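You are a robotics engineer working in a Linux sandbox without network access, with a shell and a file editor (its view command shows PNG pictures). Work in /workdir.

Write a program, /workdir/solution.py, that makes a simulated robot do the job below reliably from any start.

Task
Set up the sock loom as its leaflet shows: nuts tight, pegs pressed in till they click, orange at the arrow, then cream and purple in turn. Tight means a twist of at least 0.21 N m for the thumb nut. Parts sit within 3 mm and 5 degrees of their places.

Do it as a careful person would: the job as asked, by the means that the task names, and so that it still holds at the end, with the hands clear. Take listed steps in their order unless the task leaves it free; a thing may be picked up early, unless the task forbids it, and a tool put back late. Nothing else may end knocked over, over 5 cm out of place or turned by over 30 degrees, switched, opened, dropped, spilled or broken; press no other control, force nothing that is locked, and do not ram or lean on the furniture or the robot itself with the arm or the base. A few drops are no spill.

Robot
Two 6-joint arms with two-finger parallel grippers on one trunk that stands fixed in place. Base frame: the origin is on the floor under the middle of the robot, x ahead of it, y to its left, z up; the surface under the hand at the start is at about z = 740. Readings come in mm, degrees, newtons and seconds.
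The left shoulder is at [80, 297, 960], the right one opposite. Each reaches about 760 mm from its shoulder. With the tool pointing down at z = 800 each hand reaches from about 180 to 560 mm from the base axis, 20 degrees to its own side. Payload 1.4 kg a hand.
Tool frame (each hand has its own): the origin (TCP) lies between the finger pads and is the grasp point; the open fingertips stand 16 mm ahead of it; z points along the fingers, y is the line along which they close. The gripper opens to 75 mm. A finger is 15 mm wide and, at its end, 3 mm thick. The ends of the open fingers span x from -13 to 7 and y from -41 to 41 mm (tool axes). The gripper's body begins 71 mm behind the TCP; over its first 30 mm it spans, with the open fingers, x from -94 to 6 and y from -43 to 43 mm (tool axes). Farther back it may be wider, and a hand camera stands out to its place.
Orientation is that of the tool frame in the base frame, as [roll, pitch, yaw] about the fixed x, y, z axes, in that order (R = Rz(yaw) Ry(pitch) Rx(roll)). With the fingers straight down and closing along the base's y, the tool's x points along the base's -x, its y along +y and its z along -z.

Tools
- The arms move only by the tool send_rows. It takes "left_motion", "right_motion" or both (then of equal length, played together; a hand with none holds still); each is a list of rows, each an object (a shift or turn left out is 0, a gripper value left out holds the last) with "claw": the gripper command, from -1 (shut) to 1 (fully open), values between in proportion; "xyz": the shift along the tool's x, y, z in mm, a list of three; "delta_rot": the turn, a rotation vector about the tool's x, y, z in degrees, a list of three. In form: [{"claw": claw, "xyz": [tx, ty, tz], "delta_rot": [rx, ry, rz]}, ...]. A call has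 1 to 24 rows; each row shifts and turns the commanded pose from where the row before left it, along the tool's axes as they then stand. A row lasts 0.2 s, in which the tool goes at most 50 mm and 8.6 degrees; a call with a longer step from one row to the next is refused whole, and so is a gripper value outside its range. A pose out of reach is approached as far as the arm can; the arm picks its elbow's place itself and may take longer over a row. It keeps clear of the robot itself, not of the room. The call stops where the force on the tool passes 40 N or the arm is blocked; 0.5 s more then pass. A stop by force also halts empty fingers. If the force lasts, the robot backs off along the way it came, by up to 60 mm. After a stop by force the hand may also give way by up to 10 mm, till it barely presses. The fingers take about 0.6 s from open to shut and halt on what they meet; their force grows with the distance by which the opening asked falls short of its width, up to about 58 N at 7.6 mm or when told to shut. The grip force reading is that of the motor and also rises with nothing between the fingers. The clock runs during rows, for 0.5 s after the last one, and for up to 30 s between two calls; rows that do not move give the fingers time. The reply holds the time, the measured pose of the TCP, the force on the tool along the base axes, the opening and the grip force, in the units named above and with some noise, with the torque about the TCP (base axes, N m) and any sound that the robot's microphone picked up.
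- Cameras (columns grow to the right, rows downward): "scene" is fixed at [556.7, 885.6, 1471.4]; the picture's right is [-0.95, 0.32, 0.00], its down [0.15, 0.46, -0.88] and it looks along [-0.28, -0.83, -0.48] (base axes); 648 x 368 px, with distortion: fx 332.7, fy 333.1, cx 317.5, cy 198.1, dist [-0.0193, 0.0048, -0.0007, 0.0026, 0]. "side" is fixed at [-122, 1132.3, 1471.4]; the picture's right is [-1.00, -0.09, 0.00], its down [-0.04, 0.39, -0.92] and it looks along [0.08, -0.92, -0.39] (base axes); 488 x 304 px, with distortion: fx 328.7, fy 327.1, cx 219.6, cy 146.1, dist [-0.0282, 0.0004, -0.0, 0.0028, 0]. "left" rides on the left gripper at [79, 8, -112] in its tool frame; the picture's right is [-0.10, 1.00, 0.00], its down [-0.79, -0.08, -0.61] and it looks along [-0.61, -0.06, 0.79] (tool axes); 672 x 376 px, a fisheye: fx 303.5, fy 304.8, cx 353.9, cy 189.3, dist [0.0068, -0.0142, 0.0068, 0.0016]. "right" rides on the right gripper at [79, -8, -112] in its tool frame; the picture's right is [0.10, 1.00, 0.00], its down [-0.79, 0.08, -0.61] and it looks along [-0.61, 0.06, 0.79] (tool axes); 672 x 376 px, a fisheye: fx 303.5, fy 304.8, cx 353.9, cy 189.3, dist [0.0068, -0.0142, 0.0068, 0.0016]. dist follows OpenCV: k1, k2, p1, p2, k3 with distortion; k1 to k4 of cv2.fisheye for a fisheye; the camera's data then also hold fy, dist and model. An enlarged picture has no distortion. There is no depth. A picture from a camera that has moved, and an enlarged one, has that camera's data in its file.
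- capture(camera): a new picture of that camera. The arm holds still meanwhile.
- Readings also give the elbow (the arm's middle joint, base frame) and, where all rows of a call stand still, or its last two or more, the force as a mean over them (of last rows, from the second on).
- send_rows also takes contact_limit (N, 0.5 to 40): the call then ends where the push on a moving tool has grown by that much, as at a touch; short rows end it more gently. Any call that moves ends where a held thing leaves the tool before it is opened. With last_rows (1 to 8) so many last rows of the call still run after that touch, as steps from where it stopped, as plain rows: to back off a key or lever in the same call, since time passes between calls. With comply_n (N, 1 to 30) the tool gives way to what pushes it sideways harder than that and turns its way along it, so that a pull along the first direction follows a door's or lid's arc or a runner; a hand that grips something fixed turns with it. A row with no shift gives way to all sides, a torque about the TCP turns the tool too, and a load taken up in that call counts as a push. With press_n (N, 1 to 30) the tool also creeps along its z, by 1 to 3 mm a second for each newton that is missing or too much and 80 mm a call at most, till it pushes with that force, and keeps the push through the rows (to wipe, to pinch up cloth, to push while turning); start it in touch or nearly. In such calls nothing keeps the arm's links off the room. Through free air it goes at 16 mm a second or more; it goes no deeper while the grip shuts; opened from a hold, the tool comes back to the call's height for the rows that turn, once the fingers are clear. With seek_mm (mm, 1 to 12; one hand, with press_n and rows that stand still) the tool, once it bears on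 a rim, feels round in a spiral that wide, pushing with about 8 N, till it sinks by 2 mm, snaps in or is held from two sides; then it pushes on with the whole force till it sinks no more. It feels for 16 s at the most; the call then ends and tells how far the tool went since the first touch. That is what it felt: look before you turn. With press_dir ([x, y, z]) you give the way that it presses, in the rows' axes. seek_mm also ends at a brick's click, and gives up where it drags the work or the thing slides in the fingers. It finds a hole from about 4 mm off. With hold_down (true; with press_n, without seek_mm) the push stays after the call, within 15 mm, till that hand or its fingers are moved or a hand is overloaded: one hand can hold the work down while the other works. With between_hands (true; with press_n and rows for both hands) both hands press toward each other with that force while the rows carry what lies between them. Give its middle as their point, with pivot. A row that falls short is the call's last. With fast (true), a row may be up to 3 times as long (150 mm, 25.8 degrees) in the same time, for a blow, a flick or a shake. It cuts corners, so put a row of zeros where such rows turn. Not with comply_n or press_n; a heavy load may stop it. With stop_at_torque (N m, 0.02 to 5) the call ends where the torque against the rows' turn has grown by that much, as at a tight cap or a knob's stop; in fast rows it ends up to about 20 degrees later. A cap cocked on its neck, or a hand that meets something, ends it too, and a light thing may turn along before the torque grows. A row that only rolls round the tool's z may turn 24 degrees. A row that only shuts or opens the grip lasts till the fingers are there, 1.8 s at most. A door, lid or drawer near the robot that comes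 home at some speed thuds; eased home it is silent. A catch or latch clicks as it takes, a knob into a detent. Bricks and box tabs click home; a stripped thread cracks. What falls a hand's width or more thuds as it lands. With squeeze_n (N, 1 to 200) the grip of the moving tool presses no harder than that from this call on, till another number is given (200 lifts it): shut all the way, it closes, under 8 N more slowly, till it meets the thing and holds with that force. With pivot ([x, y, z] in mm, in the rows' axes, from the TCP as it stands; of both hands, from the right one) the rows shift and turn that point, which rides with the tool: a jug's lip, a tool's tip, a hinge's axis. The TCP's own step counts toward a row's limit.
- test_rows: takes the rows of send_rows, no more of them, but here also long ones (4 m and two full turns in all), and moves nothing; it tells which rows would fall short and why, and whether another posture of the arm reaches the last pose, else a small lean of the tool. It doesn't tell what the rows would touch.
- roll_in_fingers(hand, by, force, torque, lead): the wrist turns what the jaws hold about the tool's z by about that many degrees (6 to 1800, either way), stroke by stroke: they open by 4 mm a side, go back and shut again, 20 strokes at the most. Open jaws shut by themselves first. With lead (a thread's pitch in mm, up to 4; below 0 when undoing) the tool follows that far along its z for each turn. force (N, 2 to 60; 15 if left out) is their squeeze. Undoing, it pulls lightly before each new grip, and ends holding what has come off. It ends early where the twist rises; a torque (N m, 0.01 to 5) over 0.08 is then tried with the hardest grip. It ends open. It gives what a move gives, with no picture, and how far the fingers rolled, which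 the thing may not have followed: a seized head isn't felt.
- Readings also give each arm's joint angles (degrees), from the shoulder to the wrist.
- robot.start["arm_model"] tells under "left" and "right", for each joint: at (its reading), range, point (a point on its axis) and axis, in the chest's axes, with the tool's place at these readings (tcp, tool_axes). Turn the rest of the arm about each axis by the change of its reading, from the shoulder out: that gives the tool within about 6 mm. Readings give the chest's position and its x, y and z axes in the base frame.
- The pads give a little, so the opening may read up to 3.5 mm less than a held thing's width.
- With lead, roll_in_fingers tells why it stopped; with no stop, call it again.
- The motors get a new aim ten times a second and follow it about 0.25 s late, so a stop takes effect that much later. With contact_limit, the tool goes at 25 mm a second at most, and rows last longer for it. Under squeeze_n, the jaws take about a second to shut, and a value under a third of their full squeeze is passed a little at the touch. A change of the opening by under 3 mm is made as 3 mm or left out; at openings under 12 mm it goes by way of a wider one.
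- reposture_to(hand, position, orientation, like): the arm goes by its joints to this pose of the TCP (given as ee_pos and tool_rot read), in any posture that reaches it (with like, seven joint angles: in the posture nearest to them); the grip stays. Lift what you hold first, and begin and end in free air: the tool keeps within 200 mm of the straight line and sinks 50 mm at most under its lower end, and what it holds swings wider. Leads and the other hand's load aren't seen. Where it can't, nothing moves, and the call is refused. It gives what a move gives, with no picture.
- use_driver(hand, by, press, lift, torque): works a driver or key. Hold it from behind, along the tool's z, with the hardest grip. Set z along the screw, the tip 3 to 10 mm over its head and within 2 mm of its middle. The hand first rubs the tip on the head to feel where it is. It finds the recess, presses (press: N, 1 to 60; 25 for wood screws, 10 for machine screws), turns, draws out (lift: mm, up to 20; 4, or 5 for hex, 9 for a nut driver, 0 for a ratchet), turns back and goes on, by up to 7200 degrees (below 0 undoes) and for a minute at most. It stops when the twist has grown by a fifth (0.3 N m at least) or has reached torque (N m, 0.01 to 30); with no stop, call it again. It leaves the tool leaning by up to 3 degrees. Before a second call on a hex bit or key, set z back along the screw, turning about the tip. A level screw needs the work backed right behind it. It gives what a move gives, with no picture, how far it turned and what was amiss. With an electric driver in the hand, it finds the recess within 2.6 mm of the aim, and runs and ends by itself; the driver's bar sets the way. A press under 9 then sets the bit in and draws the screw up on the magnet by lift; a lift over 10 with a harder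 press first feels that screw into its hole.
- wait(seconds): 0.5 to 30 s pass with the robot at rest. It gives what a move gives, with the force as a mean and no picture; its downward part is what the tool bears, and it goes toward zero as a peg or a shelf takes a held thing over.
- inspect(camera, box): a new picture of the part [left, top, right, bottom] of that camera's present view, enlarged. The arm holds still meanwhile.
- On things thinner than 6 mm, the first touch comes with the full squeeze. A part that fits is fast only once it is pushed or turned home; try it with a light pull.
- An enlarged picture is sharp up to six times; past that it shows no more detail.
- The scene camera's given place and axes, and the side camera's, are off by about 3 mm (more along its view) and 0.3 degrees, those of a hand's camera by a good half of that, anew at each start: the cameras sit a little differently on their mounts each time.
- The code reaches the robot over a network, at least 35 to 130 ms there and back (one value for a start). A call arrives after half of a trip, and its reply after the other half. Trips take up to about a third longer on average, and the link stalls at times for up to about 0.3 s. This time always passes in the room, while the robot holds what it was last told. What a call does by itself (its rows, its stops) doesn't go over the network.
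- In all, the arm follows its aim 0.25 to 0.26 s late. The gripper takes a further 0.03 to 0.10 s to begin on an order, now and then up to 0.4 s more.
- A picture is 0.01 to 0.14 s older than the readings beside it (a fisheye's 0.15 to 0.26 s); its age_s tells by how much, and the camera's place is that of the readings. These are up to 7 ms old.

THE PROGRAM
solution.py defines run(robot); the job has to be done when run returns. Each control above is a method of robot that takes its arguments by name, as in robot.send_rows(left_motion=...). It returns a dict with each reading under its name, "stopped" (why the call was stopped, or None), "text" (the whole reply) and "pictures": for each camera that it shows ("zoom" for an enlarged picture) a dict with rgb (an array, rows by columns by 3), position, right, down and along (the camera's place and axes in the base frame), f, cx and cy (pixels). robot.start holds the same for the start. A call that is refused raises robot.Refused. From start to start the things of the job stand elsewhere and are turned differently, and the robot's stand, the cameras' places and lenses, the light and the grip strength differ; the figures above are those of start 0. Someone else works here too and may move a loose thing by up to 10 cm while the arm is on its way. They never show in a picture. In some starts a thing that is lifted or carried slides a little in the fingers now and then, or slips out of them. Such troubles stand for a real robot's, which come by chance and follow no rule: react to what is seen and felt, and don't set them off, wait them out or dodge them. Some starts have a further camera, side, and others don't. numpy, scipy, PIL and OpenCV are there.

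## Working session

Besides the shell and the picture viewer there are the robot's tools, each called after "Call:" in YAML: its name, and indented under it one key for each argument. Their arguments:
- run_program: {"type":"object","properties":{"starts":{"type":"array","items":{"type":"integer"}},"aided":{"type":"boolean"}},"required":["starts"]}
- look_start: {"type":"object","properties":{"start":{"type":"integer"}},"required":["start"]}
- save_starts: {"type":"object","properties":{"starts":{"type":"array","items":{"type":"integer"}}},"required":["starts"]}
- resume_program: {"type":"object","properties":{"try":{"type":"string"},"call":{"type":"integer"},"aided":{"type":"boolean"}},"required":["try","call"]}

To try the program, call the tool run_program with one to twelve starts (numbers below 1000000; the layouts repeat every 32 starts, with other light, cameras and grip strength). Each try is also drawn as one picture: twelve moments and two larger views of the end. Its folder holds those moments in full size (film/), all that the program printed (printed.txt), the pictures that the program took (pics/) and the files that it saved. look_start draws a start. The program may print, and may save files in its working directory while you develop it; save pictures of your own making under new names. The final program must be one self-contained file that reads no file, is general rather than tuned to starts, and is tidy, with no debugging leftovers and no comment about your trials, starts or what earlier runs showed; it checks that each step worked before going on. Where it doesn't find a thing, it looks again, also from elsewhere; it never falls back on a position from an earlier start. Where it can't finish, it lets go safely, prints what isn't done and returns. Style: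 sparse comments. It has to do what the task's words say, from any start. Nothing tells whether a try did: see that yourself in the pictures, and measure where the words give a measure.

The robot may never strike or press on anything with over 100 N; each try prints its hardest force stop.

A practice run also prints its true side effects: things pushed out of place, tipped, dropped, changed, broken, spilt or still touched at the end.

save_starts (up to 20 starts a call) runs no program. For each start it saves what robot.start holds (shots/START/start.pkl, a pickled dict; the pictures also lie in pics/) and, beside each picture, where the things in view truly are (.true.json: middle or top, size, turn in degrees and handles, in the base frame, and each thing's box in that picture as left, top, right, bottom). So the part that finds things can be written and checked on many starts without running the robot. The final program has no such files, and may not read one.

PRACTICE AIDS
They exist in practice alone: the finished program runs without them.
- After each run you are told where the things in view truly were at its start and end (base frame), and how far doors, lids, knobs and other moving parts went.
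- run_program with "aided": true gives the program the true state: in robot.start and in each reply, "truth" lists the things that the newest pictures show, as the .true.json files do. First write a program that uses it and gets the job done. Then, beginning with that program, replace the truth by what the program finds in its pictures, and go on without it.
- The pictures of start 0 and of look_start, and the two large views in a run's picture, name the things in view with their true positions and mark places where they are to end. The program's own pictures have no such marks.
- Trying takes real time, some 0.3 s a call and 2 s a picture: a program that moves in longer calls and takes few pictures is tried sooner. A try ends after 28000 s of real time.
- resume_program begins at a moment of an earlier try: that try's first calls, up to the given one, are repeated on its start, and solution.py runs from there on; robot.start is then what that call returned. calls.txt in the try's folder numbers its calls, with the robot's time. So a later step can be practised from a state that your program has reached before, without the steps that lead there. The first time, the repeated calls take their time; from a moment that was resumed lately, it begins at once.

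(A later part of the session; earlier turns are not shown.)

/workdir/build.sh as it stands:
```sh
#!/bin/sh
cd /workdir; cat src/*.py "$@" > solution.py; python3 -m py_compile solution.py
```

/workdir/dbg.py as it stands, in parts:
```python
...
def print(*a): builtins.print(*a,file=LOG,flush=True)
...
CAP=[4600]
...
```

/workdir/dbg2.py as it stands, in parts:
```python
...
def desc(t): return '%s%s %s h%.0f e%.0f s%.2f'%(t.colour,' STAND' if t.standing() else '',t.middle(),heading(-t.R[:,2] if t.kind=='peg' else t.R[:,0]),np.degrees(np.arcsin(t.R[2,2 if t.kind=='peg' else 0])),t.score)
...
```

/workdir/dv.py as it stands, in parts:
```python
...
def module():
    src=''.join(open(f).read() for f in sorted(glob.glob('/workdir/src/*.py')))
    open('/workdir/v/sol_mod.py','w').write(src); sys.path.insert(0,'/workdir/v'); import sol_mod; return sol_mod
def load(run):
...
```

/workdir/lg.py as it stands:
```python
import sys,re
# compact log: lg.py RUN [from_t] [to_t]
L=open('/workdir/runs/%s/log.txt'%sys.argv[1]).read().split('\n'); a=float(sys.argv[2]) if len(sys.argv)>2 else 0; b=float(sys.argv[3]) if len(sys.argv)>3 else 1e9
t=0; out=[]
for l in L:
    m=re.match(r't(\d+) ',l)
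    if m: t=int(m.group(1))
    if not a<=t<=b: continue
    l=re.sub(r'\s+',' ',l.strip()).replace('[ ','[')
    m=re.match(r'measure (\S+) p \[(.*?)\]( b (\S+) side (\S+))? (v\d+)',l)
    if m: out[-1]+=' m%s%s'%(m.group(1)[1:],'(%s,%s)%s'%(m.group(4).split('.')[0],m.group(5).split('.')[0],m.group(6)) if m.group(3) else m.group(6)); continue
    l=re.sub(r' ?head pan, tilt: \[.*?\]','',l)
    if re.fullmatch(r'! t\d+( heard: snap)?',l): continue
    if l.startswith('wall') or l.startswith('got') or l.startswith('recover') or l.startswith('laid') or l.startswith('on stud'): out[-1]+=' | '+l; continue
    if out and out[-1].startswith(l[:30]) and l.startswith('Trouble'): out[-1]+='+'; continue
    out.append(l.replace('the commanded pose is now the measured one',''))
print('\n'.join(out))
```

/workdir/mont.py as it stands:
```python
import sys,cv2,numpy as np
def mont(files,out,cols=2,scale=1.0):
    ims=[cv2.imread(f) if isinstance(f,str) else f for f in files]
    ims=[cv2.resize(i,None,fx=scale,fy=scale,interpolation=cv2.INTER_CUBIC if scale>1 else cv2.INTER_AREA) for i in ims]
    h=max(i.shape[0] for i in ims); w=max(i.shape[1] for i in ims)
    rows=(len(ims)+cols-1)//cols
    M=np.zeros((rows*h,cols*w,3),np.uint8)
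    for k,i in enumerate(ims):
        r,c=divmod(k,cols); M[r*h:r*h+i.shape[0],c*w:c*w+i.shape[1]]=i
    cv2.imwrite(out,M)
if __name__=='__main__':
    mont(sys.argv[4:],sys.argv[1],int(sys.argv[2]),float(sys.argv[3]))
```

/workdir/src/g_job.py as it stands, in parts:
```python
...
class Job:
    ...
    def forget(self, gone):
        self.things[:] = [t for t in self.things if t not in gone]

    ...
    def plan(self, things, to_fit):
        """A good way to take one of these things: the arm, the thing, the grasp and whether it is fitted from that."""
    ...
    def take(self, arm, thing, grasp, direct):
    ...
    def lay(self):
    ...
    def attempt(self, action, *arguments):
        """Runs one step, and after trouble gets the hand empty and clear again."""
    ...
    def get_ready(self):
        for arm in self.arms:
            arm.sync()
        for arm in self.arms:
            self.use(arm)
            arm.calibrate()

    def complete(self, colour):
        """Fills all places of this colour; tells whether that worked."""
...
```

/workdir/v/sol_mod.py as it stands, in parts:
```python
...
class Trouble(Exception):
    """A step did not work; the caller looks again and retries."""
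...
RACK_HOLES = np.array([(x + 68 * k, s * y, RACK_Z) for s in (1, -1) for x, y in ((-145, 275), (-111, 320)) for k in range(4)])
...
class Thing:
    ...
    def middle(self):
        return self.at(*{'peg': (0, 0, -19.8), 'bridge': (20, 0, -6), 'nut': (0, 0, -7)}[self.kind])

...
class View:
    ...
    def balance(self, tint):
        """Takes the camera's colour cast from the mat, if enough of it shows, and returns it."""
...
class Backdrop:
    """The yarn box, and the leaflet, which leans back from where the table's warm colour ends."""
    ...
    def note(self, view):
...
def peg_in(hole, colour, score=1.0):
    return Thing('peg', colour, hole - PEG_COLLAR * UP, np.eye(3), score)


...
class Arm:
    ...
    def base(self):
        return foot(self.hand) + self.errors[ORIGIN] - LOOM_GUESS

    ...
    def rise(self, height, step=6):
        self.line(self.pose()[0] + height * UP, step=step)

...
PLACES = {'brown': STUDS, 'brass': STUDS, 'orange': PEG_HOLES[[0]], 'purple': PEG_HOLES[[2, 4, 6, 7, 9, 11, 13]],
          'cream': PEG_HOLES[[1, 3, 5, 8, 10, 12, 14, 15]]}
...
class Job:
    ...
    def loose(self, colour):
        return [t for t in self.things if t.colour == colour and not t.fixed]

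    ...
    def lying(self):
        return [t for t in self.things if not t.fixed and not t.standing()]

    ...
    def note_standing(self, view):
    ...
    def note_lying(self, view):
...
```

```bash
cd /workdir && cat truth.py ds.py | head -60; cat > t19.py <<'E'
# replay the first surveys of a run with the present detection
import dv,numpy as np,glob,sys
S=dv.module()
from sol_mod import *
np.set_printoptions(precision=0,suppress=True,linewidth=170)
class A: held=None
for run in sys.argv[1:]:
    V=dv.load(run); job=Job.__new__(Job); job.things=[peg_in(h,None,0.0) for h in RACK_HOLES]; job.backdrop=Backdrop(); job.arm=A()
    tint={'left':np.zeros(2),'right':np.zeros(2)}; n=0
    for d in V[:34]:
        if d['tag']!='survey':
            if n: break
            continue
        n+=1
        view=dv.view(S,d); view.balance(d['tint'])
        if d['holes']>0: job.backdrop.note(view)
        job.note_standing(view); job.note_lying(view)
    print(run,n,'foot %.0f'%job.backdrop.foot,{c:len(job.loose(c)) for c in list(PLACES)+[None]},[(t.colour,t.middle().tolist().__repr__() and np.round(t.middle()).tolist(),round(float(t.score),2),t.trust) for t in job.lying() if t.middle()[0]>115 or t.score<.6])
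E
(python3 t19.py 032_start33 032_start34 032_start35 032_start36 032_start37 032_start38 > /tmp/a.txt 2>&1 &) ; python3 t19.py 032_start39 032_start40 032_start41 032_start42 032_start45 032_start47 > /tmp/b.txt 2>&1; sleep 15; cat /tmp/a.txt /tmp/b.txt
```

```text
import json,glob,pickle,numpy as np
def things(s):
    out={}
    for f in glob.glob(f'shots/{s}/pics/*.true.json'):
        for t in json.load(open(f))['things']:
            out[(t['name'],tuple(t['centre']))]=t
    return sorted(out.values(),key=lambda t:(t['name'],t['centre'][1]))
if __name__=='__main__':
  for s in range(16):
    T=things(s); d=pickle.load(open(f'shots/{s}/start.pkl','rb'))
    print(s,list(d['pictures']),d['left_ee_pos'],d['right_ee_pos'],d['chest position'])
    print('  B',[(*map(int,t['centre']),int(t['yaw']),t['tilt']) for t in T if 'bridge' in t['name']],'N',[(*map(int,t['centre']),t['tilt']) for t in T if 'nut' in t['name']])
    print('  P',' '.join('%d,%d,%d/%d/%d'%(*t['centre'],t['yaw'],t['tilt']) for t in T if 'peg' in t['name']))
from dv import *
np.set_printoptions(precision=2,suppress=True,linewidth=190)
S=module()
ORG={0:(440,-90),1:(440,-90),2:(490,-90),3:(540,-190),4:(540,-140),5:(540,-40),6:(390,-90),7:(490,-140),8:(540,-90),9:(590,-40),10:(490,-90),11:(390,-140),12:(440,-240),13:(540,-90),14:(540,-90),15:(440,-40)}
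RUNS=['013_start0']+['014_start%d'%s for s in (33,3,37,6,71,40,9,106,43,12,77,46)]
def views(run):
    o=np.array(ORG[int(run.split('start')[1])%32]+(0,),float)
    for d in load(run):
        if run.endswith('start40') and d['n']>12: break
        d['T']=[dict(t,c=np.array(t['centre'])-o) for t in d['truth'] or []]
        d['pos']=d['pos']-[0,0,2]
        yield d,view(S,d)
032_start33 15 foot 147 {'brown': 2, 'brass': 2, 'orange': 1, 'purple': 7, 'cream': 8, None: 0} [('cream', [-9.0, -379.0, 758.0], 0.59, 3), ('cream', [-210.0, -386.0, 747.0], 0.5, 2), ('cream', [-29.0, -232.0, 758.0], 0.57, 3), ('purple', [17.0, 231.0, 758.0], 0.58, 3), ('purple', [15.0, 376.0, 758.0], 0.5, 3)]
032_start34 16 foot 168 {'brown': 2, 'brass': 2, 'orange': 1, 'purple': 7, 'cream': 8, None: 0} []
032_start35 16 foot 166 {'brown': 2, 'brass': 2, 'orange': 1, 'purple': 7, 'cream': 8, None: 0} [('cream', [127.0, -267.0, 758.0], 0.81, 3), ('purple', [93.0, 356.0, 758.0], 0.58, 3)]
032_start36 17 foot 174 {'brown': 2, 'brass': 2, 'orange': 1, 'purple': 7, 'cream': 8, None: 0} [('purple', [-76.0, 370.0, 758.0], 0.58, 3), ('purple', [124.0, 272.0, 758.0], 0.62, 2), ('purple', [46.0, 356.0, 758.0], 0.59, 3)]
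032_start37 17 foot 168 {'brown': 2, 'brass': 2, 'orange': 1, 'purple': 7, 'cream': 8, None: 0} [('cream', [-110.0, -422.0, 747.0], 0.55, 2), ('cream', [152.0, -361.0, 747.0], 0.74, 1), ('cream', [161.0, -270.0, 747.0], 0.84, 1), ('purple', [-124.0, 358.0, 758.0], 0.54, 3)]
032_start38 15 foot 185 {'brown': 2, 'brass': 2, 'orange': 1, 'purple': 7, 'cream': 8, None: 0} [('cream', [160.0, -328.0, 747.0], 0.55, 2), ('purple', [123.0, 341.0, 758.0], 0.7, 3), ('purple', [171.0, 228.0, 747.0], 0.86, 1)]
032_start39 13 foot 175 {'brown': 2, 'brass': 2, 'orange': 1, 'purple': 7, 'cream': 8, None: 0} [('purple', [127.0, 289.0, 758.0], 0.83, 2), ('purple', [-189.0, 254.0, 758.0], 0.6, 3)]
032_start40 16 foot 171 {'brown': 2, 'brass': 2, 'orange': 1, 'purple': 7, 'cream': 8, None: 0} [('cream', [120.0, -350.0, 758.0], 0.88, 2), ('purple', [120.0, 345.0, 758.0], 0.72, 2)]
032_start41 16 foot 170 {'brown': 2, 'brass': 2, 'orange': 1, 'purple': 7, 'cream': 8, None: 0} [('cream', [125.0, -346.0, 758.0], 0.75, 3), ('purple', [130.0, 353.0, 758.0], 0.72, 3), ('purple', [52.0, 352.0, 758.0], 0.58, 3), ('purple', [-12.0, 233.0, 758.0], 0.53, 3)]
032_start42 16 foot 177 {'brown': 2, 'brass': 2, 'orange': 1, 'purple': 7, 'cream': 8, None: 0} [('purple', [131.0, 308.0, 758.0], 0.72, 2)]
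032_start45 16 foot 173 {'brown': 2, 'brass': 2, 'orange': 1, 'purple': 7, 'cream': 8, None: 0} [('purple', [121.0, 377.0, 758.0], 0.88, 2), ('purple', [57.0, 231.0, 758.0], 0.6, 3)]
032_start47 16 foot 147 {'brown': 3, 'brass': 2, 'orange': 1, 'purple': 7, 'cream': 8, None: 0} [('cream', [-151.0, -361.0, 758.0], 0.56, 3), ('cream', [154.0, -284.0, 747.0], 0.73, 2), ('purple', [15.0, 354.0, 758.0], 0.55, 3)]
```

```bash
cd /workdir && cat > x20.py <<'E'
# ---- experiment: hard things only
CAP[0]=1100
def fenced_in(t): return t.middle()[0]>122 or t.middle()[2]<750
def work(self):
    self.get_ready()
    for side in (-1,1): self.attempt(self.survey,side)
    print('foot',self.backdrop.foot,self.backdrop.slant,[desc(t) for t in self.lying() if fenced_in(t) or t.kind!='peg'])
    if self.arm.base()[0]<-450: self.complete('brown')
    for _ in range(12):
        todo=[t for t in self.lying() if fenced_in(t)]
        if not todo: break
        def step():
            for daring in (0,1.5,3):
                for arm in self.arms: arm.daring=daring
                way=self.plan(todo,False)
                if way: break
            else:
                self.forget(todo); raise Trouble('cannot take '+str([desc(t) for t in todo]))
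            arm,thing,grasp,direct=way
            self.take(arm,thing,grasp,False); arm.rise(14,step=4); arm.rise(16); self.lay()
        if not self.attempt(step): break
Job.work=work
E
./build.sh dbg.py dbg2.py x20.py && cat pk.py
```

```text
import sys,subprocess,re
L=subprocess.run(['python3','/workdir/lg.py']+sys.argv[1:],capture_output=True,text=True).stdout.split('\n')
for l in L:
    if re.match(r'(swipe|enter|slide|press F \d+ depth \S+ SNAP)',l): continue
    print(re.sub(r' \| got.*?(?= \| laid|$)',' ok',l)[:190])
```

Call:
run_program:
  starts: [5,69,101,6,70,102,15,79,9,73,105,41]

```text
start 5: the program ran to its end; ended at 580 s after 324 calls; force stops 1, the hardest at 40 N; side effects: none; picture: runs/033_start5/film.png
truly, at the start (base frame, mm): loom bridge middle [380.0, 75.0, 757.0], turned -168.0 degrees; loom bridge middle [405.0, -188.0, 757.0], turned -90.0 degrees; thumb nut middle [415.0, 0.0, 758.0], turned -90.0 degrees; thumb nut middle [415.0, -80.0, 758.0], turned -90.0 degrees; loom peg middle [447.0, 321.0, 758.0], turned -124.0 degrees; loom peg middle [496.0, -440.0, 758.0], turned -104.0 degrees; loom peg middle [432.0, 196.0, 758.0], turned -121.0 degrees; loom peg middle [428.0, -278.0, 758.0], turned -107.0 degrees; loom peg middle [416.0, 317.0, 758.0], turned -115.0 degrees; loom peg middle [430.0, -462.0, 747.0], turned -90.0 degrees; loom peg middle [509.0, 200.0, 758.0], turned -84.0 degrees; loom peg middle [463.0, -315.0, 779.0], turned -90.0 degrees; loom peg middle [576.0, 195.0, 758.0], turned 62.0 degrees; loom peg middle [531.0, -315.0, 779.0], turned -90.0 degrees; loom peg middle [565.0, 280.0, 779.0], turned -90.0 degrees; loom peg middle [589.0, -459.0, 753.0], turned -55.0 degrees
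truly, at the end (base frame, mm): loom bridge middle [540.0, 114.0, 765.0], turned 90.0 degrees; loom bridge middle [540.0, -193.0, 765.0], turned -90.0 degrees; thumb nut middle [415.0, 0.0, 758.0], turned -90.0 degrees; thumb nut middle [415.0, -80.0, 758.0], turned -90.0 degrees; loom peg middle [447.0, 321.0, 758.0], turned -124.0 degrees; loom peg middle [496.0, -440.0, 758.0], turned -105.0 degrees; loom peg middle [432.0, 196.0, 758.0], turned -121.0 degrees; loom peg middle [429.0, -278.0, 758.0], turned -107.0 degrees; loom peg middle [416.0, 317.0, 758.0], turned -115.0 degrees; loom peg middle [383.0, -229.0, 759.0], turned 0.0 degrees; loom peg middle [509.0, 200.0, 758.0], turned -84.0 degrees; loom peg middle [463.0, -315.0, 779.0], turned -90.0 degrees; loom peg middle [576.0, 195.0, 758.0], turned 62.0 degrees; loom peg middle [531.0, -315.0, 779.0], turned -90.0 degrees; loom peg middle [565.0, 280.0, 779.0], turned -90.0 degrees; loom peg middle [589.0, -460.0, 753.0], turned -54.0 degrees

start 69: the program ran to its end; ended at 388 s after 211 calls; force stops 0; side effects: none; picture: runs/033_start69/film.png
truly, at the start (base frame, mm): loom bridge middle [380.0, 75.0, 757.0], turned -168.0 degrees; loom bridge middle [405.0, -188.0, 757.0], turned -90.0 degrees; thumb nut middle [415.0, 0.0, 758.0], turned -90.0 degrees; thumb nut middle [415.0, -80.0, 758.0], turned -90.0 degrees; loom peg middle [447.0, 321.0, 758.0], turned -124.0 degrees; loom peg middle [496.0, -440.0, 758.0], turned -104.0 degrees; loom peg middle [432.0, 196.0, 758.0], turned -121.0 degrees; loom peg middle [428.0, -278.0, 758.0], turned -107.0 degrees; loom peg middle [416.0, 317.0, 758.0], turned -115.0 degrees; loom peg middle [430.0, -462.0, 747.0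], turned -90.0 degrees; loom peg middle [509.0, 200.0, 758.0], turned -84.0 degrees; loom peg middle [463.0, -315.0, 779.0], turned -90.0 degrees; loom peg middle [576.0, 195.0, 758.0], turned 62.0 degrees; loom peg middle [531.0, -315.0, 779.0], turned -90.0 degrees; loom peg middle [565.0, 280.0, 779.0], turned -90.0 degrees; loom peg middle [589.0, -459.0, 753.0], turned -55.0 degrees
truly, at the end (base frame, mm): loom bridge middle [539.0, 113.0, 765.0], turned 90.0 degrees; loom bridge middle [540.0, -193.0, 765.0], turned -90.0 degrees; thumb nut middle [415.0, 0.0, 758.0], turned -90.0 degrees; thumb nut middle [415.0, -80.0, 758.0], turned -90.0 degrees; loom peg middle [447.0, 321.0, 758.0], turned -124.0 degrees; loom peg middle [496.0, -440.0, 758.0], turned -105.0 degrees; loom peg middle [432.0, 196.0, 758.0], turned -121.0 degrees; loom peg middle [428.0, -278.0, 758.0], turned -107.0 degrees; loom peg middle [416.0, 317.0, 758.0], turned -115.0 degrees; loom peg middle [430.0, -462.0, 747.0], turned -90.0 degrees; loom peg middle [509.0, 200.0, 758.0], turned -84.0 degrees; loom peg middle [463.0, -315.0, 779.0], turned -90.0 degrees; loom peg middle [576.0, 195.0, 758.0], turned 62.0 degrees; loom peg middle [531.0, -314.0, 779.0], turned -79.0 degrees; loom peg middle [565.0, 280.0, 779.0], turned -90.0 degrees; loom peg middle [589.0, -459.0, 753.0], turned -55.0 degrees
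solution.py:2023: RuntimeWarning: invalid value encountered in arcsin
  h=a.held; return 'p %s b %.1f side %.1f'%(h.p,swing(h),np.degrees(np.arcsin(-h.R[1,2]))) if h.kind=='peg' else 'p %s'%h.p

start 101: the program ran to its end; ended at 549 s after 301 calls; force stops 0; side effects: none; picture: runs/033_start101/film.png
truly, at the start (base frame, mm): loom bridge middle [380.0, 75.0, 757.0], turned -168.0 degrees; loom bridge middle [405.0, -188.0, 757.0], turned -90.0 degrees; thumb nut middle [415.0, 0.0, 758.0], turned -90.0 degrees; thumb nut middle [415.0, -80.0, 758.0], turned -90.0 degrees; loom peg middle [447.0, 321.0, 758.0], turned -124.0 degrees; loom peg middle [496.0, -440.0, 758.0], turned -104.0 degrees; loom peg middle [432.0, 196.0, 758.0], turned -121.0 degrees; loom peg middle [428.0, -278.0, 758.0], turned -107.0 degrees; loom peg middle [416.0, 317.0, 758.0], turned -115.0 degrees; loom peg middle [430.0, -462.0, 747.0], turned -90.0 degrees; loom peg middle [509.0, 200.0, 758.0], turned -84.0 degrees; loom peg middle [463.0, -315.0, 779.0], turned -90.0 degrees; loom peg middle [576.0, 195.0, 758.0], turned 62.0 degrees; loom peg middle [531.0, -315.0, 779.0], turned -90.0 degrees; loom peg middle [565.0, 280.0, 779.0], turned -90.0 degrees; loom peg middle [589.0, -459.0, 753.0], turned -55.0 degrees
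truly, at the end (base frame, mm): loom bridge middle [539.0, 113.0, 765.0], turned 90.0 degrees; loom bridge middle [539.0, -193.0, 765.0], turned -90.0 degrees; thumb nut middle [415.0, 0.0, 758.0], turned -90.0 degrees; thumb nut middle [415.0, -80.0, 758.0], turned -90.0 degrees; loom peg middle [447.0, 321.0, 758.0], turned -124.0 degrees; loom peg middle [496.0, -440.0, 758.0], turned -105.0 degrees; loom peg middle [432.0, 196.0, 758.0], turned -121.0 degrees; loom peg middle [429.0, -278.0, 758.0], turned -107.0 degrees; loom peg middle [416.0, 317.0, 758.0], turned -115.0 degrees; loom peg middle [412.0, -172.0, 759.0], turned -1.0 degrees; loom peg middle [509.0, 200.0, 758.0], turned -84.0 degrees; loom peg middle [463.0, -315.0, 779.0], turned -90.0 degrees; loom peg middle [576.0, 195.0, 758.0], turned 62.0 degrees; loom peg middle [531.0, -315.0, 779.0], turned -83.0 degrees; loom peg middle [565.0, 280.0, 779.0], turned -90.0 degrees; loom peg middle [589.0, -460.0, 753.0], turned -54.0 degrees
solution.py:2023: RuntimeWarning: invalid value encountered in arcsin
  h=a.held; return 'p %s b %.1f side %.1f'%(h.p,swing(h),np.degrees(np.arcsin(-h.R[1,2]))) if h.kind=='peg' else 'p %s'%h.p

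start 6: the program ran to its end; ended at 349 s after 173 calls; force stops 0; side effects: none; picture: runs/033_start6/film.png
truly, at the start (base frame, mm): loom bridge middle [255.0, 62.0, 757.0], turned -90.0 degrees; loom bridge middle [501.0, -222.0, 757.0], turned -108.0 degrees; thumb nut middle [265.0, -50.0, 758.0], turned -90.0 degrees; thumb nut middle [252.0, -146.0, 758.0], turned -43.0 degrees; loom peg middle [361.0, 340.0, 747.0], turned 79.0 degrees; loom peg middle [382.0, -547.0, 747.0], turned -65.0 degrees; loom peg middle [210.0, 213.0, 758.0], turned -166.0 degrees; loom peg middle [245.0, -365.0, 779.0], turned -90.0 degrees; loom peg middle [287.0, 303.0, 758.0], turned -9.0 degrees; loom peg middle [241.0, -535.0, 747.0], turned 89.0 degrees; loom peg middle [313.0, 185.0, 779.0], turned -90.0 degrees; loom peg middle [306.0, -335.0, 758.0], turned -90.0 degrees; loom peg middle [381.0, 185.0, 779.0], turned -90.0 degrees; loom peg middle [381.0, -365.0, 779.0], turned -90.0 degrees; loom peg middle [466.0, 296.0, 758.0], turned -105.0 degrees; loom peg middle [430.0, -483.0, 758.0], turned -112.0 degrees
truly, at the end (base frame, mm): loom bridge middle [255.0, 62.0, 757.0], turned -90.0 degrees; loom bridge middle [501.0, -222.0, 757.0], turned -108.0 degrees; thumb nut middle [265.0, -50.0, 758.0], turned -90.0 degrees; thumb nut middle [252.0, -146.0, 758.0], turned -43.0 degrees; loom peg middle [339.0, 285.0, 758.0], turned 90.0 degrees; loom peg middle [288.0, -226.0, 759.0], turned -170.0 degrees; loom peg middle [210.0, 213.0, 758.0], turned -166.0 degrees; loom peg middle [245.0, -365.0, 779.0], turned -90.0 degrees; loom peg middle [287.0, 303.0, 758.0], turned -9.0 degrees; loom peg middle [290.0, -464.0, 759.0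], turned 69.0 degrees; loom peg middle [313.0, 185.0, 779.0], turned -90.0 degrees; loom peg middle [306.0, -335.0, 758.0], turned -90.0 degrees; loom peg middle [381.0, 185.0, 779.0], turned -90.0 degrees; loom peg middle [381.0, -365.0, 779.0], turned -90.0 degrees; loom peg middle [466.0, 296.0, 758.0], turned -105.0 degrees; loom peg middle [430.0, -483.0, 758.0], turned -112.0 degrees

start 70: the program ran to its end; ended at 341 s after 163 calls; force stops 0; side effects: none; picture: runs/033_start70/film.png
truly, at the start (base frame, mm): loom bridge middle [255.0, 62.0, 757.0], turned -90.0 degrees; loom bridge middle [501.0, -222.0, 757.0], turned -108.0 degrees; thumb nut middle [265.0, -50.0, 758.0], turned -90.0 degrees; thumb nut middle [252.0, -146.0, 758.0], turned -43.0 degrees; loom peg middle [361.0, 340.0, 747.0], turned 79.0 degrees; loom peg middle [381.0, -547.0, 747.0], turned -65.0 degrees; loom peg middle [210.0, 213.0, 758.0], turned -166.0 degrees; loom peg middle [245.0, -365.0, 779.0], turned -90.0 degrees; loom peg middle [287.0, 303.0, 758.0], turned -9.0 degrees; loom peg middle [241.0, -535.0, 747.0], turned 89.0 degrees; loom peg middle [313.0, 185.0, 779.0], turned -90.0 degrees; loom peg middle [306.0, -335.0, 758.0], turned -90.0 degrees; loom peg middle [381.0, 185.0, 779.0], turned -90.0 degrees; loom peg middle [381.0, -365.0, 779.0], turned -90.0 degrees; loom peg middle [467.0, 296.0, 758.0], turned -105.0 degrees; loom peg middle [430.0, -483.0, 758.0], turned -112.0 degrees
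truly, at the end (base frame, mm): loom bridge middle [255.0, 62.0, 757.0], turned -90.0 degrees; loom bridge middle [501.0, -222.0, 757.0], turned -108.0 degrees; thumb nut middle [265.0, -50.0, 758.0], turned -90.0 degrees; thumb nut middle [252.0, -146.0, 758.0], turned -44.0 degrees; loom peg middle [288.0, 134.0, 759.0], turned 58.0 degrees; loom peg middle [283.0, -119.0, 759.0], turned 30.0 degrees; loom peg middle [210.0, 213.0, 758.0], turned -166.0 degrees; loom peg middle [245.0, -365.0, 779.0], turned -90.0 degrees; loom peg middle [287.0, 303.0, 758.0], turned -9.0 degrees; loom peg middle [287.0, -226.0, 759.0], turned 49.0 degrees; loom peg middle [313.0, 185.0, 779.0], turned -90.0 degrees; loom peg middle [306.0, -335.0, 758.0], turned -90.0 degrees; loom peg middle [381.0, 185.0, 779.0], turned -90.0 degrees; loom peg middle [381.0, -365.0, 779.0], turned -90.0 degrees; loom peg middle [377.0, 301.0, 758.0], turned 90.0 degrees; loom peg middle [430.0, -483.0, 758.0], turned -112.0 degrees
solution.py:2023: RuntimeWarning: invalid value encountered in arcsin
  h=a.held; return 'p %s b %.1f side %.1f'%(h.p,swing(h),np.degrees(np.arcsin(-h.R[1,2]))) if h.kind=='peg' else 'p %s'%h.p

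start 102: the program ran to its end; ended at 293 s after 140 calls; force stops 0; side effects: none; picture: runs/033_start102/film.png
truly, at the start (base frame, mm): loom bridge middle [255.0, 62.0, 757.0], turned -90.0 degrees; loom bridge middle [501.0, -222.0, 757.0], turned -108.0 degrees; thumb nut middle [265.0, -50.0, 758.0], turned -90.0 degrees; thumb nut middle [252.0, -146.0, 758.0], turned -43.0 degrees; loom peg middle [361.0, 340.0, 747.0], turned 79.0 degrees; loom peg middle [381.0, -547.0, 747.0], turned -65.0 degrees; loom peg middle [210.0, 213.0, 758.0], turned -166.0 degrees; loom peg middle [245.0, -365.0, 779.0], turned -90.0 degrees; loom peg middle [287.0, 303.0, 758.0], turned -9.0 degrees; loom peg middle [241.0, -535.0, 747.0], turned 89.0 degrees; loom peg middle [313.0, 185.0, 779.0], turned -90.0 degrees; loom peg middle [306.0, -335.0, 758.0], turned -90.0 degrees; loom peg middle [381.0, 185.0, 779.0], turned -90.0 degrees; loom peg middle [381.0, -365.0, 779.0], turned -90.0 degrees; loom peg middle [467.0, 296.0, 758.0], turned -105.0 degrees; loom peg middle [430.0, -483.0, 758.0], turned -112.0 degrees
truly, at the end (base frame, mm): loom bridge middle [255.0, 62.0, 757.0], turned -90.0 degrees; loom bridge middle [501.0, -222.0, 757.0], turned -108.0 degrees; thumb nut middle [265.0, -50.0, 758.0], turned -90.0 degrees; thumb nut middle [252.0, -146.0, 758.0], turned -44.0 degrees; loom peg middle [390.0, 290.0, 759.0], turned 78.0 degrees; loom peg middle [293.0, -116.0, 758.0], turned 31.0 degrees; loom peg middle [210.0, 213.0, 758.0], turned -166.0 degrees; loom peg middle [245.0, -365.0, 779.0], turned -90.0 degrees; loom peg middle [287.0, 303.0, 758.0], turned -9.0 degrees; loom peg middle [289.0, -220.0, 759.0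], turned 49.0 degrees; loom peg middle [313.0, 185.0, 779.0], turned -90.0 degrees; loom peg middle [306.0, -335.0, 758.0], turned -90.0 degrees; loom peg middle [381.0, 185.0, 779.0], turned -90.0 degrees; loom peg middle [381.0, -365.0, 779.0], turned -90.0 degrees; loom peg middle [467.0, 296.0, 758.0], turned -105.0 degrees; loom peg middle [430.0, -483.0, 758.0], turned -112.0 degrees
solution.py:2023: RuntimeWarning: invalid value encountered in arcsin
  h=a.held; return 'p %s b %.1f side %.1f'%(h.p,swing(h),np.degrees(np.arcsin(-h.R[1,2]))) if h.kind=='peg' else 'p %s'%h.p

start 15: the program ran to its end; ended at 151 s after 76 calls; force stops 0; side effects: none; picture: runs/033_start15/film.png
truly, at the start (base frame, mm): loom bridge middle [247.0, -107.0, 757.0], turned 179.0 degrees; loom bridge middle [536.0, -138.0, 757.0], turned 75.0 degrees; thumb nut middle [289.0, 36.0, 758.0], turned 89.0 degrees; thumb nut middle [341.0, -70.0, 758.0], turned -56.0 degrees; loom peg middle [421.0, 344.0, 758.0], turned 70.0 degrees; loom peg middle [417.0, -408.0, 758.0], turned -21.0 degrees; loom peg middle [277.0, 199.0, 758.0], turned 32.0 degrees; loom peg middle [282.0, -267.0, 758.0], turned -86.0 degrees; loom peg middle [256.0, 257.0, 758.0], turned 155.0 degrees; loom peg middle [289.0, -400.0, 758.0], turned -105.0 degrees; loom peg middle [393.0, 198.0, 758.0], turned -99.0 degrees; loom peg middle [363.0, -315.0, 779.0], turned -90.0 degrees; loom peg middle [452.0, 201.0, 758.0], turned -87.0 degrees; loom peg middle [431.0, -315.0, 779.0], turned -90.0 degrees; loom peg middle [455.0, 313.0, 758.0], turned -107.0 degrees; loom peg middle [483.0, -398.0, 758.0], turned -61.0 degrees
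truly, at the end (base frame, mm): loom bridge middle [247.0, -107.0, 757.0], turned 179.0 degrees; loom bridge middle [536.0, -138.0, 757.0], turned 75.0 degrees; thumb nut middle [289.0, 36.0, 758.0], turned 89.0 degrees; thumb nut middle [341.0, -70.0, 758.0], turned -56.0 degrees; loom peg middle [421.0, 344.0, 758.0], turned 70.0 degrees; loom peg middle [417.0, -408.0, 758.0], turned -21.0 degrees; loom peg middle [277.0, 199.0, 758.0], turned 32.0 degrees; loom peg middle [282.0, -267.0, 758.0], turned -86.0 degrees; loom peg middle [256.0, 257.0, 758.0], turned 155.0 degrees; loom peg middle [289.0, -400.0, 758.0], turned -105.0 degrees; loom peg middle [393.0, 198.0, 758.0], turned -99.0 degrees; loom peg middle [363.0, -315.0, 779.0], turned -90.0 degrees; loom peg middle [452.0, 201.0, 758.0], turned -87.0 degrees; loom peg middle [431.0, -315.0, 779.0], turned -90.0 degrees; loom peg middle [455.0, 313.0, 758.0], turned -107.0 degrees; loom peg middle [483.0, -398.0, 758.0], turned -61.0 degrees
solution.py:2023: RuntimeWarning: invalid value encountered in arcsin
  h=a.held; return 'p %s b %.1f side %.1f'%(h.p,swing(h),np.degrees(np.arcsin(-h.R[1,2]))) if h.kind=='peg' else 'p %s'%h.p

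start 79: the program ran to its end; ended at 148 s after 76 calls; force stops 0; side effects: none; picture: runs/033_start79/film.png
truly, at the start (base frame, mm): loom bridge middle [247.0, -107.0, 757.0], turned 179.0 degrees; loom bridge middle [535.0, -138.0, 757.0], turned 75.0 degrees; thumb nut middle [289.0, 36.0, 758.0], turned 88.0 degrees; thumb nut middle [341.0, -70.0, 758.0], turned -56.0 degrees; loom peg middle [422.0, 344.0, 758.0], turned 70.0 degrees; loom peg middle [417.0, -409.0, 758.0], turned -21.0 degrees; loom peg middle [277.0, 198.0, 758.0], turned 32.0 degrees; loom peg middle [282.0, -267.0, 758.0], turned -86.0 degrees; loom peg middle [256.0, 257.0, 758.0], turned 155.0 degrees; loom peg middle [289.0, -400.0, 758.0], turned -105.0 degrees; loom peg middle [393.0, 198.0, 758.0], turned -99.0 degrees; loom peg middle [363.0, -315.0, 779.0], turned -90.0 degrees; loom peg middle [452.0, 201.0, 758.0], turned -87.0 degrees; loom peg middle [431.0, -315.0, 779.0], turned -90.0 degrees; loom peg middle [455.0, 313.0, 758.0], turned -107.0 degrees; loom peg middle [483.0, -398.0, 758.0], turned -61.0 degrees
truly, at the end (base frame, mm): loom bridge middle [247.0, -107.0, 757.0], turned 179.0 degrees; loom bridge middle [535.0, -138.0, 757.0], turned 75.0 degrees; thumb nut middle [289.0, 36.0, 758.0], turned 88.0 degrees; thumb nut middle [341.0, -70.0, 758.0], turned -56.0 degrees; loom peg middle [422.0, 344.0, 758.0], turned 70.0 degrees; loom peg middle [417.0, -409.0, 758.0], turned -21.0 degrees; loom peg middle [277.0, 198.0, 758.0], turned 32.0 degrees; loom peg middle [282.0, -267.0, 758.0], turned -86.0 degrees; loom peg middle [256.0, 257.0, 758.0], turned 155.0 degrees; loom peg middle [289.0, -400.0, 758.0], turned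 -105.0 degrees; loom peg middle [393.0, 198.0, 758.0], turned -99.0 degrees; loom peg middle [363.0, -315.0, 779.0], turned -90.0 degrees; loom peg middle [452.0, 201.0, 758.0], turned -87.0 degrees; loom peg middle [431.0, -315.0, 779.0], turned -90.0 degrees; loom peg middle [455.0, 313.0, 758.0], turned -107.0 degrees; loom peg middle [483.0, -398.0, 758.0], turned -61.0 degrees

start 9: the program ran to its end; ended at 1052 s after 551 calls; force stops 0; side effects: none; picture: runs/033_start9/film.png
truly, at the start (base frame, mm): loom bridge middle [386.0, 120.0, 756.0], turned -104.0 degrees; loom bridge middle [684.0, -95.0, 757.0], turned -93.0 degrees; thumb nut middle [460.0, 50.0, 758.0], turned -54.0 degrees; thumb nut middle [432.0, -39.0, 758.0], turned -171.0 degrees; loom peg middle [581.0, 323.0, 758.0], turned -145.0 degrees; loom peg middle [547.0, -360.0, 779.0], turned -90.0 degrees; loom peg middle [482.0, 182.0, 758.0], turned 27.0 degrees; loom peg middle [445.0, -315.0, 779.0], turned -90.0 degrees; loom peg middle [459.0, 327.0, 758.0], turned 151.0 degrees; loom peg middle [487.0, -392.0, 758.0], turned -99.0 degrees; loom peg middle [520.0, 189.0, 758.0], turned 151.0 degrees; loom peg middle [513.0, -315.0, 779.0], turned -90.0 degrees; loom peg middle [578.0, 193.0, 758.0], turned 142.0 degrees; loom peg middle [560.0, -275.0, 758.0], turned -141.0 degrees; loom peg middle [642.0, 312.0, 758.0], turned -87.0 degrees; loom peg middle [563.0, -424.0, 758.0], turned 126.0 degrees
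truly, at the end (base frame, mm): loom bridge middle [590.0, 113.0, 765.0], turned 90.0 degrees; loom bridge middle [590.0, -194.0, 765.0], turned -90.0 degrees; thumb nut middle [460.0, 50.0, 758.0], turned -54.0 degrees; thumb nut middle [432.0, -39.0, 758.0], turned -171.0 degrees; loom peg middle [581.0, 323.0, 758.0], turned -145.0 degrees; loom peg middle [547.0, -360.0, 779.0], turned -90.0 degrees; loom peg middle [483.0, 182.0, 758.0], turned 27.0 degrees; loom peg middle [445.0, -315.0, 779.0], turned -90.0 degrees; loom peg middle [459.0, 327.0, 758.0], turned 151.0 degrees; loom peg middle [487.0, -392.0, 758.0], turned -99.0 degrees; loom peg middle [520.0, 189.0, 758.0], turned 151.0 degrees; loom peg middle [513.0, -315.0, 779.0], turned -90.0 degrees; loom peg middle [578.0, 193.0, 758.0], turned 142.0 degrees; loom peg middle [559.0, -276.0, 758.0], turned -130.0 degrees; loom peg middle [642.0, 312.0, 758.0], turned -87.0 degrees; loom peg middle [563.0, -424.0, 758.0], turned 126.0 degrees

start 73: the program ran to its end; ended at 778 s after 434 calls; force stops 0; side effects: none; picture: runs/033_start73/film.png
truly, at the start (base frame, mm): loom bridge middle [386.0, 120.0, 756.0], turned -104.0 degrees; loom bridge middle [684.0, -95.0, 757.0], turned -93.0 degrees; thumb nut middle [460.0, 50.0, 758.0], turned -54.0 degrees; thumb nut middle [432.0, -39.0, 758.0], turned -171.0 degrees; loom peg middle [581.0, 323.0, 758.0], turned -145.0 degrees; loom peg middle [547.0, -360.0, 779.0], turned -90.0 degrees; loom peg middle [482.0, 182.0, 758.0], turned 27.0 degrees; loom peg middle [445.0, -315.0, 779.0], turned -90.0 degrees; loom peg middle [459.0, 327.0, 758.0], turned 151.0 degrees; loom peg middle [487.0, -392.0, 758.0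], turned -99.0 degrees; loom peg middle [520.0, 189.0, 758.0], turned 151.0 degrees; loom peg middle [513.0, -315.0, 779.0], turned -90.0 degrees; loom peg middle [578.0, 193.0, 758.0], turned 142.0 degrees; loom peg middle [560.0, -275.0, 758.0], turned -141.0 degrees; loom peg middle [642.0, 312.0, 758.0], turned -87.0 degrees; loom peg middle [563.0, -424.0, 758.0], turned 126.0 degrees
truly, at the end (base frame, mm): loom bridge middle [589.0, 113.0, 765.0], turned 90.0 degrees; loom bridge middle [589.0, -193.0, 765.0], turned -90.0 degrees; thumb nut middle [460.0, 50.0, 758.0], turned -54.0 degrees; thumb nut middle [432.0, -39.0, 758.0], turned -171.0 degrees; loom peg middle [581.0, 323.0, 758.0], turned -145.0 degrees; loom peg middle [547.0, -360.0, 779.0], turned -90.0 degrees; loom peg middle [483.0, 182.0, 758.0], turned 27.0 degrees; loom peg middle [445.0, -315.0, 779.0], turned -90.0 degrees; loom peg middle [459.0, 327.0, 758.0], turned 151.0 degrees; loom peg middle [487.0, -392.0, 758.0], turned -99.0 degrees; loom peg middle [520.0, 189.0, 758.0], turned 151.0 degrees; loom peg middle [513.0, -315.0, 779.0], turned -90.0 degrees; loom peg middle [578.0, 193.0, 758.0], turned 142.0 degrees; loom peg middle [559.0, -276.0, 758.0], turned -130.0 degrees; loom peg middle [642.0, 312.0, 758.0], turned -87.0 degrees; loom peg middle [563.0, -424.0, 758.0], turned 126.0 degrees

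start 105: the program ran to its end; ended at 1116 s after 489 calls; force stops 0; side effects: none; picture: runs/033_start105/film.png
truly, at the start (base frame, mm): loom bridge middle [386.0, 120.0, 756.0], turned -104.0 degrees; loom bridge middle [684.0, -95.0, 757.0], turned -93.0 degrees; thumb nut middle [460.0, 50.0, 758.0], turned -54.0 degrees; thumb nut middle [432.0, -39.0, 758.0], turned -171.0 degrees; loom peg middle [581.0, 323.0, 758.0], turned -145.0 degrees; loom peg middle [547.0, -360.0, 779.0], turned -90.0 degrees; loom peg middle [482.0, 182.0, 758.0], turned 27.0 degrees; loom peg middle [445.0, -315.0, 779.0], turned -90.0 degrees; loom peg middle [459.0, 327.0, 758.0], turned 151.0 degrees; loom peg middle [487.0, -392.0, 758.0], turned -99.0 degrees; loom peg middle [520.0, 189.0, 758.0], turned 151.0 degrees; loom peg middle [513.0, -315.0, 779.0], turned -90.0 degrees; loom peg middle [578.0, 193.0, 758.0], turned 142.0 degrees; loom peg middle [560.0, -275.0, 758.0], turned -141.0 degrees; loom peg middle [642.0, 312.0, 758.0], turned -87.0 degrees; loom peg middle [563.0, -424.0, 758.0], turned 126.0 degrees
truly, at the end (base frame, mm): loom bridge middle [589.0, 114.0, 765.0], turned 90.0 degrees; loom bridge middle [464.0, -119.0, 757.0], turned -83.0 degrees; thumb nut middle [460.0, 50.0, 758.0], turned -54.0 degrees; thumb nut middle [432.0, -39.0, 758.0], turned -171.0 degrees; loom peg middle [581.0, 323.0, 758.0], turned -145.0 degrees; loom peg middle [547.0, -360.0, 779.0], turned -90.0 degrees; loom peg middle [483.0, 182.0, 758.0], turned 27.0 degrees; loom peg middle [445.0, -315.0, 779.0], turned -90.0 degrees; loom peg middle [459.0, 327.0, 758.0], turned 151.0 degrees; loom peg middle [487.0, -392.0, 758.0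], turned -99.0 degrees; loom peg middle [520.0, 189.0, 758.0], turned 151.0 degrees; loom peg middle [513.0, -315.0, 779.0], turned -90.0 degrees; loom peg middle [578.0, 193.0, 758.0], turned 142.0 degrees; loom peg middle [560.0, -276.0, 758.0], turned -132.0 degrees; loom peg middle [642.0, 312.0, 758.0], turned -87.0 degrees; loom peg middle [563.0, -424.0, 758.0], turned 126.0 degrees

start 41: the program ran to its end; ended at 1105 s after 579 calls; force stops 0; side effects: none; picture: runs/033_start41/film.png
truly, at the start (base frame, mm): loom bridge middle [386.0, 120.0, 756.0], turned -104.0 degrees; loom bridge middle [684.0, -95.0, 757.0], turned -93.0 degrees; thumb nut middle [460.0, 50.0, 758.0], turned -54.0 degrees; thumb nut middle [432.0, -39.0, 758.0], turned -171.0 degrees; loom peg middle [581.0, 323.0, 758.0], turned -145.0 degrees; loom peg middle [547.0, -360.0, 779.0], turned -90.0 degrees; loom peg middle [482.0, 182.0, 758.0], turned 27.0 degrees; loom peg middle [445.0, -315.0, 779.0], turned -90.0 degrees; loom peg middle [459.0, 327.0, 758.0], turned 151.0 degrees; loom peg middle [487.0, -392.0, 758.0], turned -99.0 degrees; loom peg middle [520.0, 189.0, 758.0], turned 151.0 degrees; loom peg middle [513.0, -315.0, 779.0], turned -90.0 degrees; loom peg middle [578.0, 193.0, 758.0], turned 142.0 degrees; loom peg middle [560.0, -275.0, 758.0], turned -141.0 degrees; loom peg middle [642.0, 312.0, 758.0], turned -87.0 degrees; loom peg middle [563.0, -424.0, 758.0], turned 126.0 degrees
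truly, at the end (base frame, mm): loom bridge middle [590.0, 113.0, 765.0], turned 90.0 degrees; loom bridge middle [590.0, -193.0, 765.0], turned -90.0 degrees; thumb nut middle [460.0, 50.0, 758.0], turned -54.0 degrees; thumb nut middle [432.0, -39.0, 758.0], turned -171.0 degrees; loom peg middle [581.0, 323.0, 758.0], turned -145.0 degrees; loom peg middle [547.0, -360.0, 779.0], turned -90.0 degrees; loom peg middle [483.0, 182.0, 758.0], turned 27.0 degrees; loom peg middle [445.0, -315.0, 779.0], turned -90.0 degrees; loom peg middle [459.0, 327.0, 758.0], turned 151.0 degrees; loom peg middle [487.0, -392.0, 758.0], turned -99.0 degrees; loom peg middle [520.0, 189.0, 758.0], turned 151.0 degrees; loom peg middle [513.0, -315.0, 779.0], turned -90.0 degrees; loom peg middle [578.0, 193.0, 758.0], turned 142.0 degrees; loom peg middle [559.0, -276.0, 758.0], turned -130.0 degrees; loom peg middle [642.0, 312.0, 758.0], turned -87.0 degrees; loom peg middle [563.0, -424.0, 758.0], turned 126.0 degrees
```

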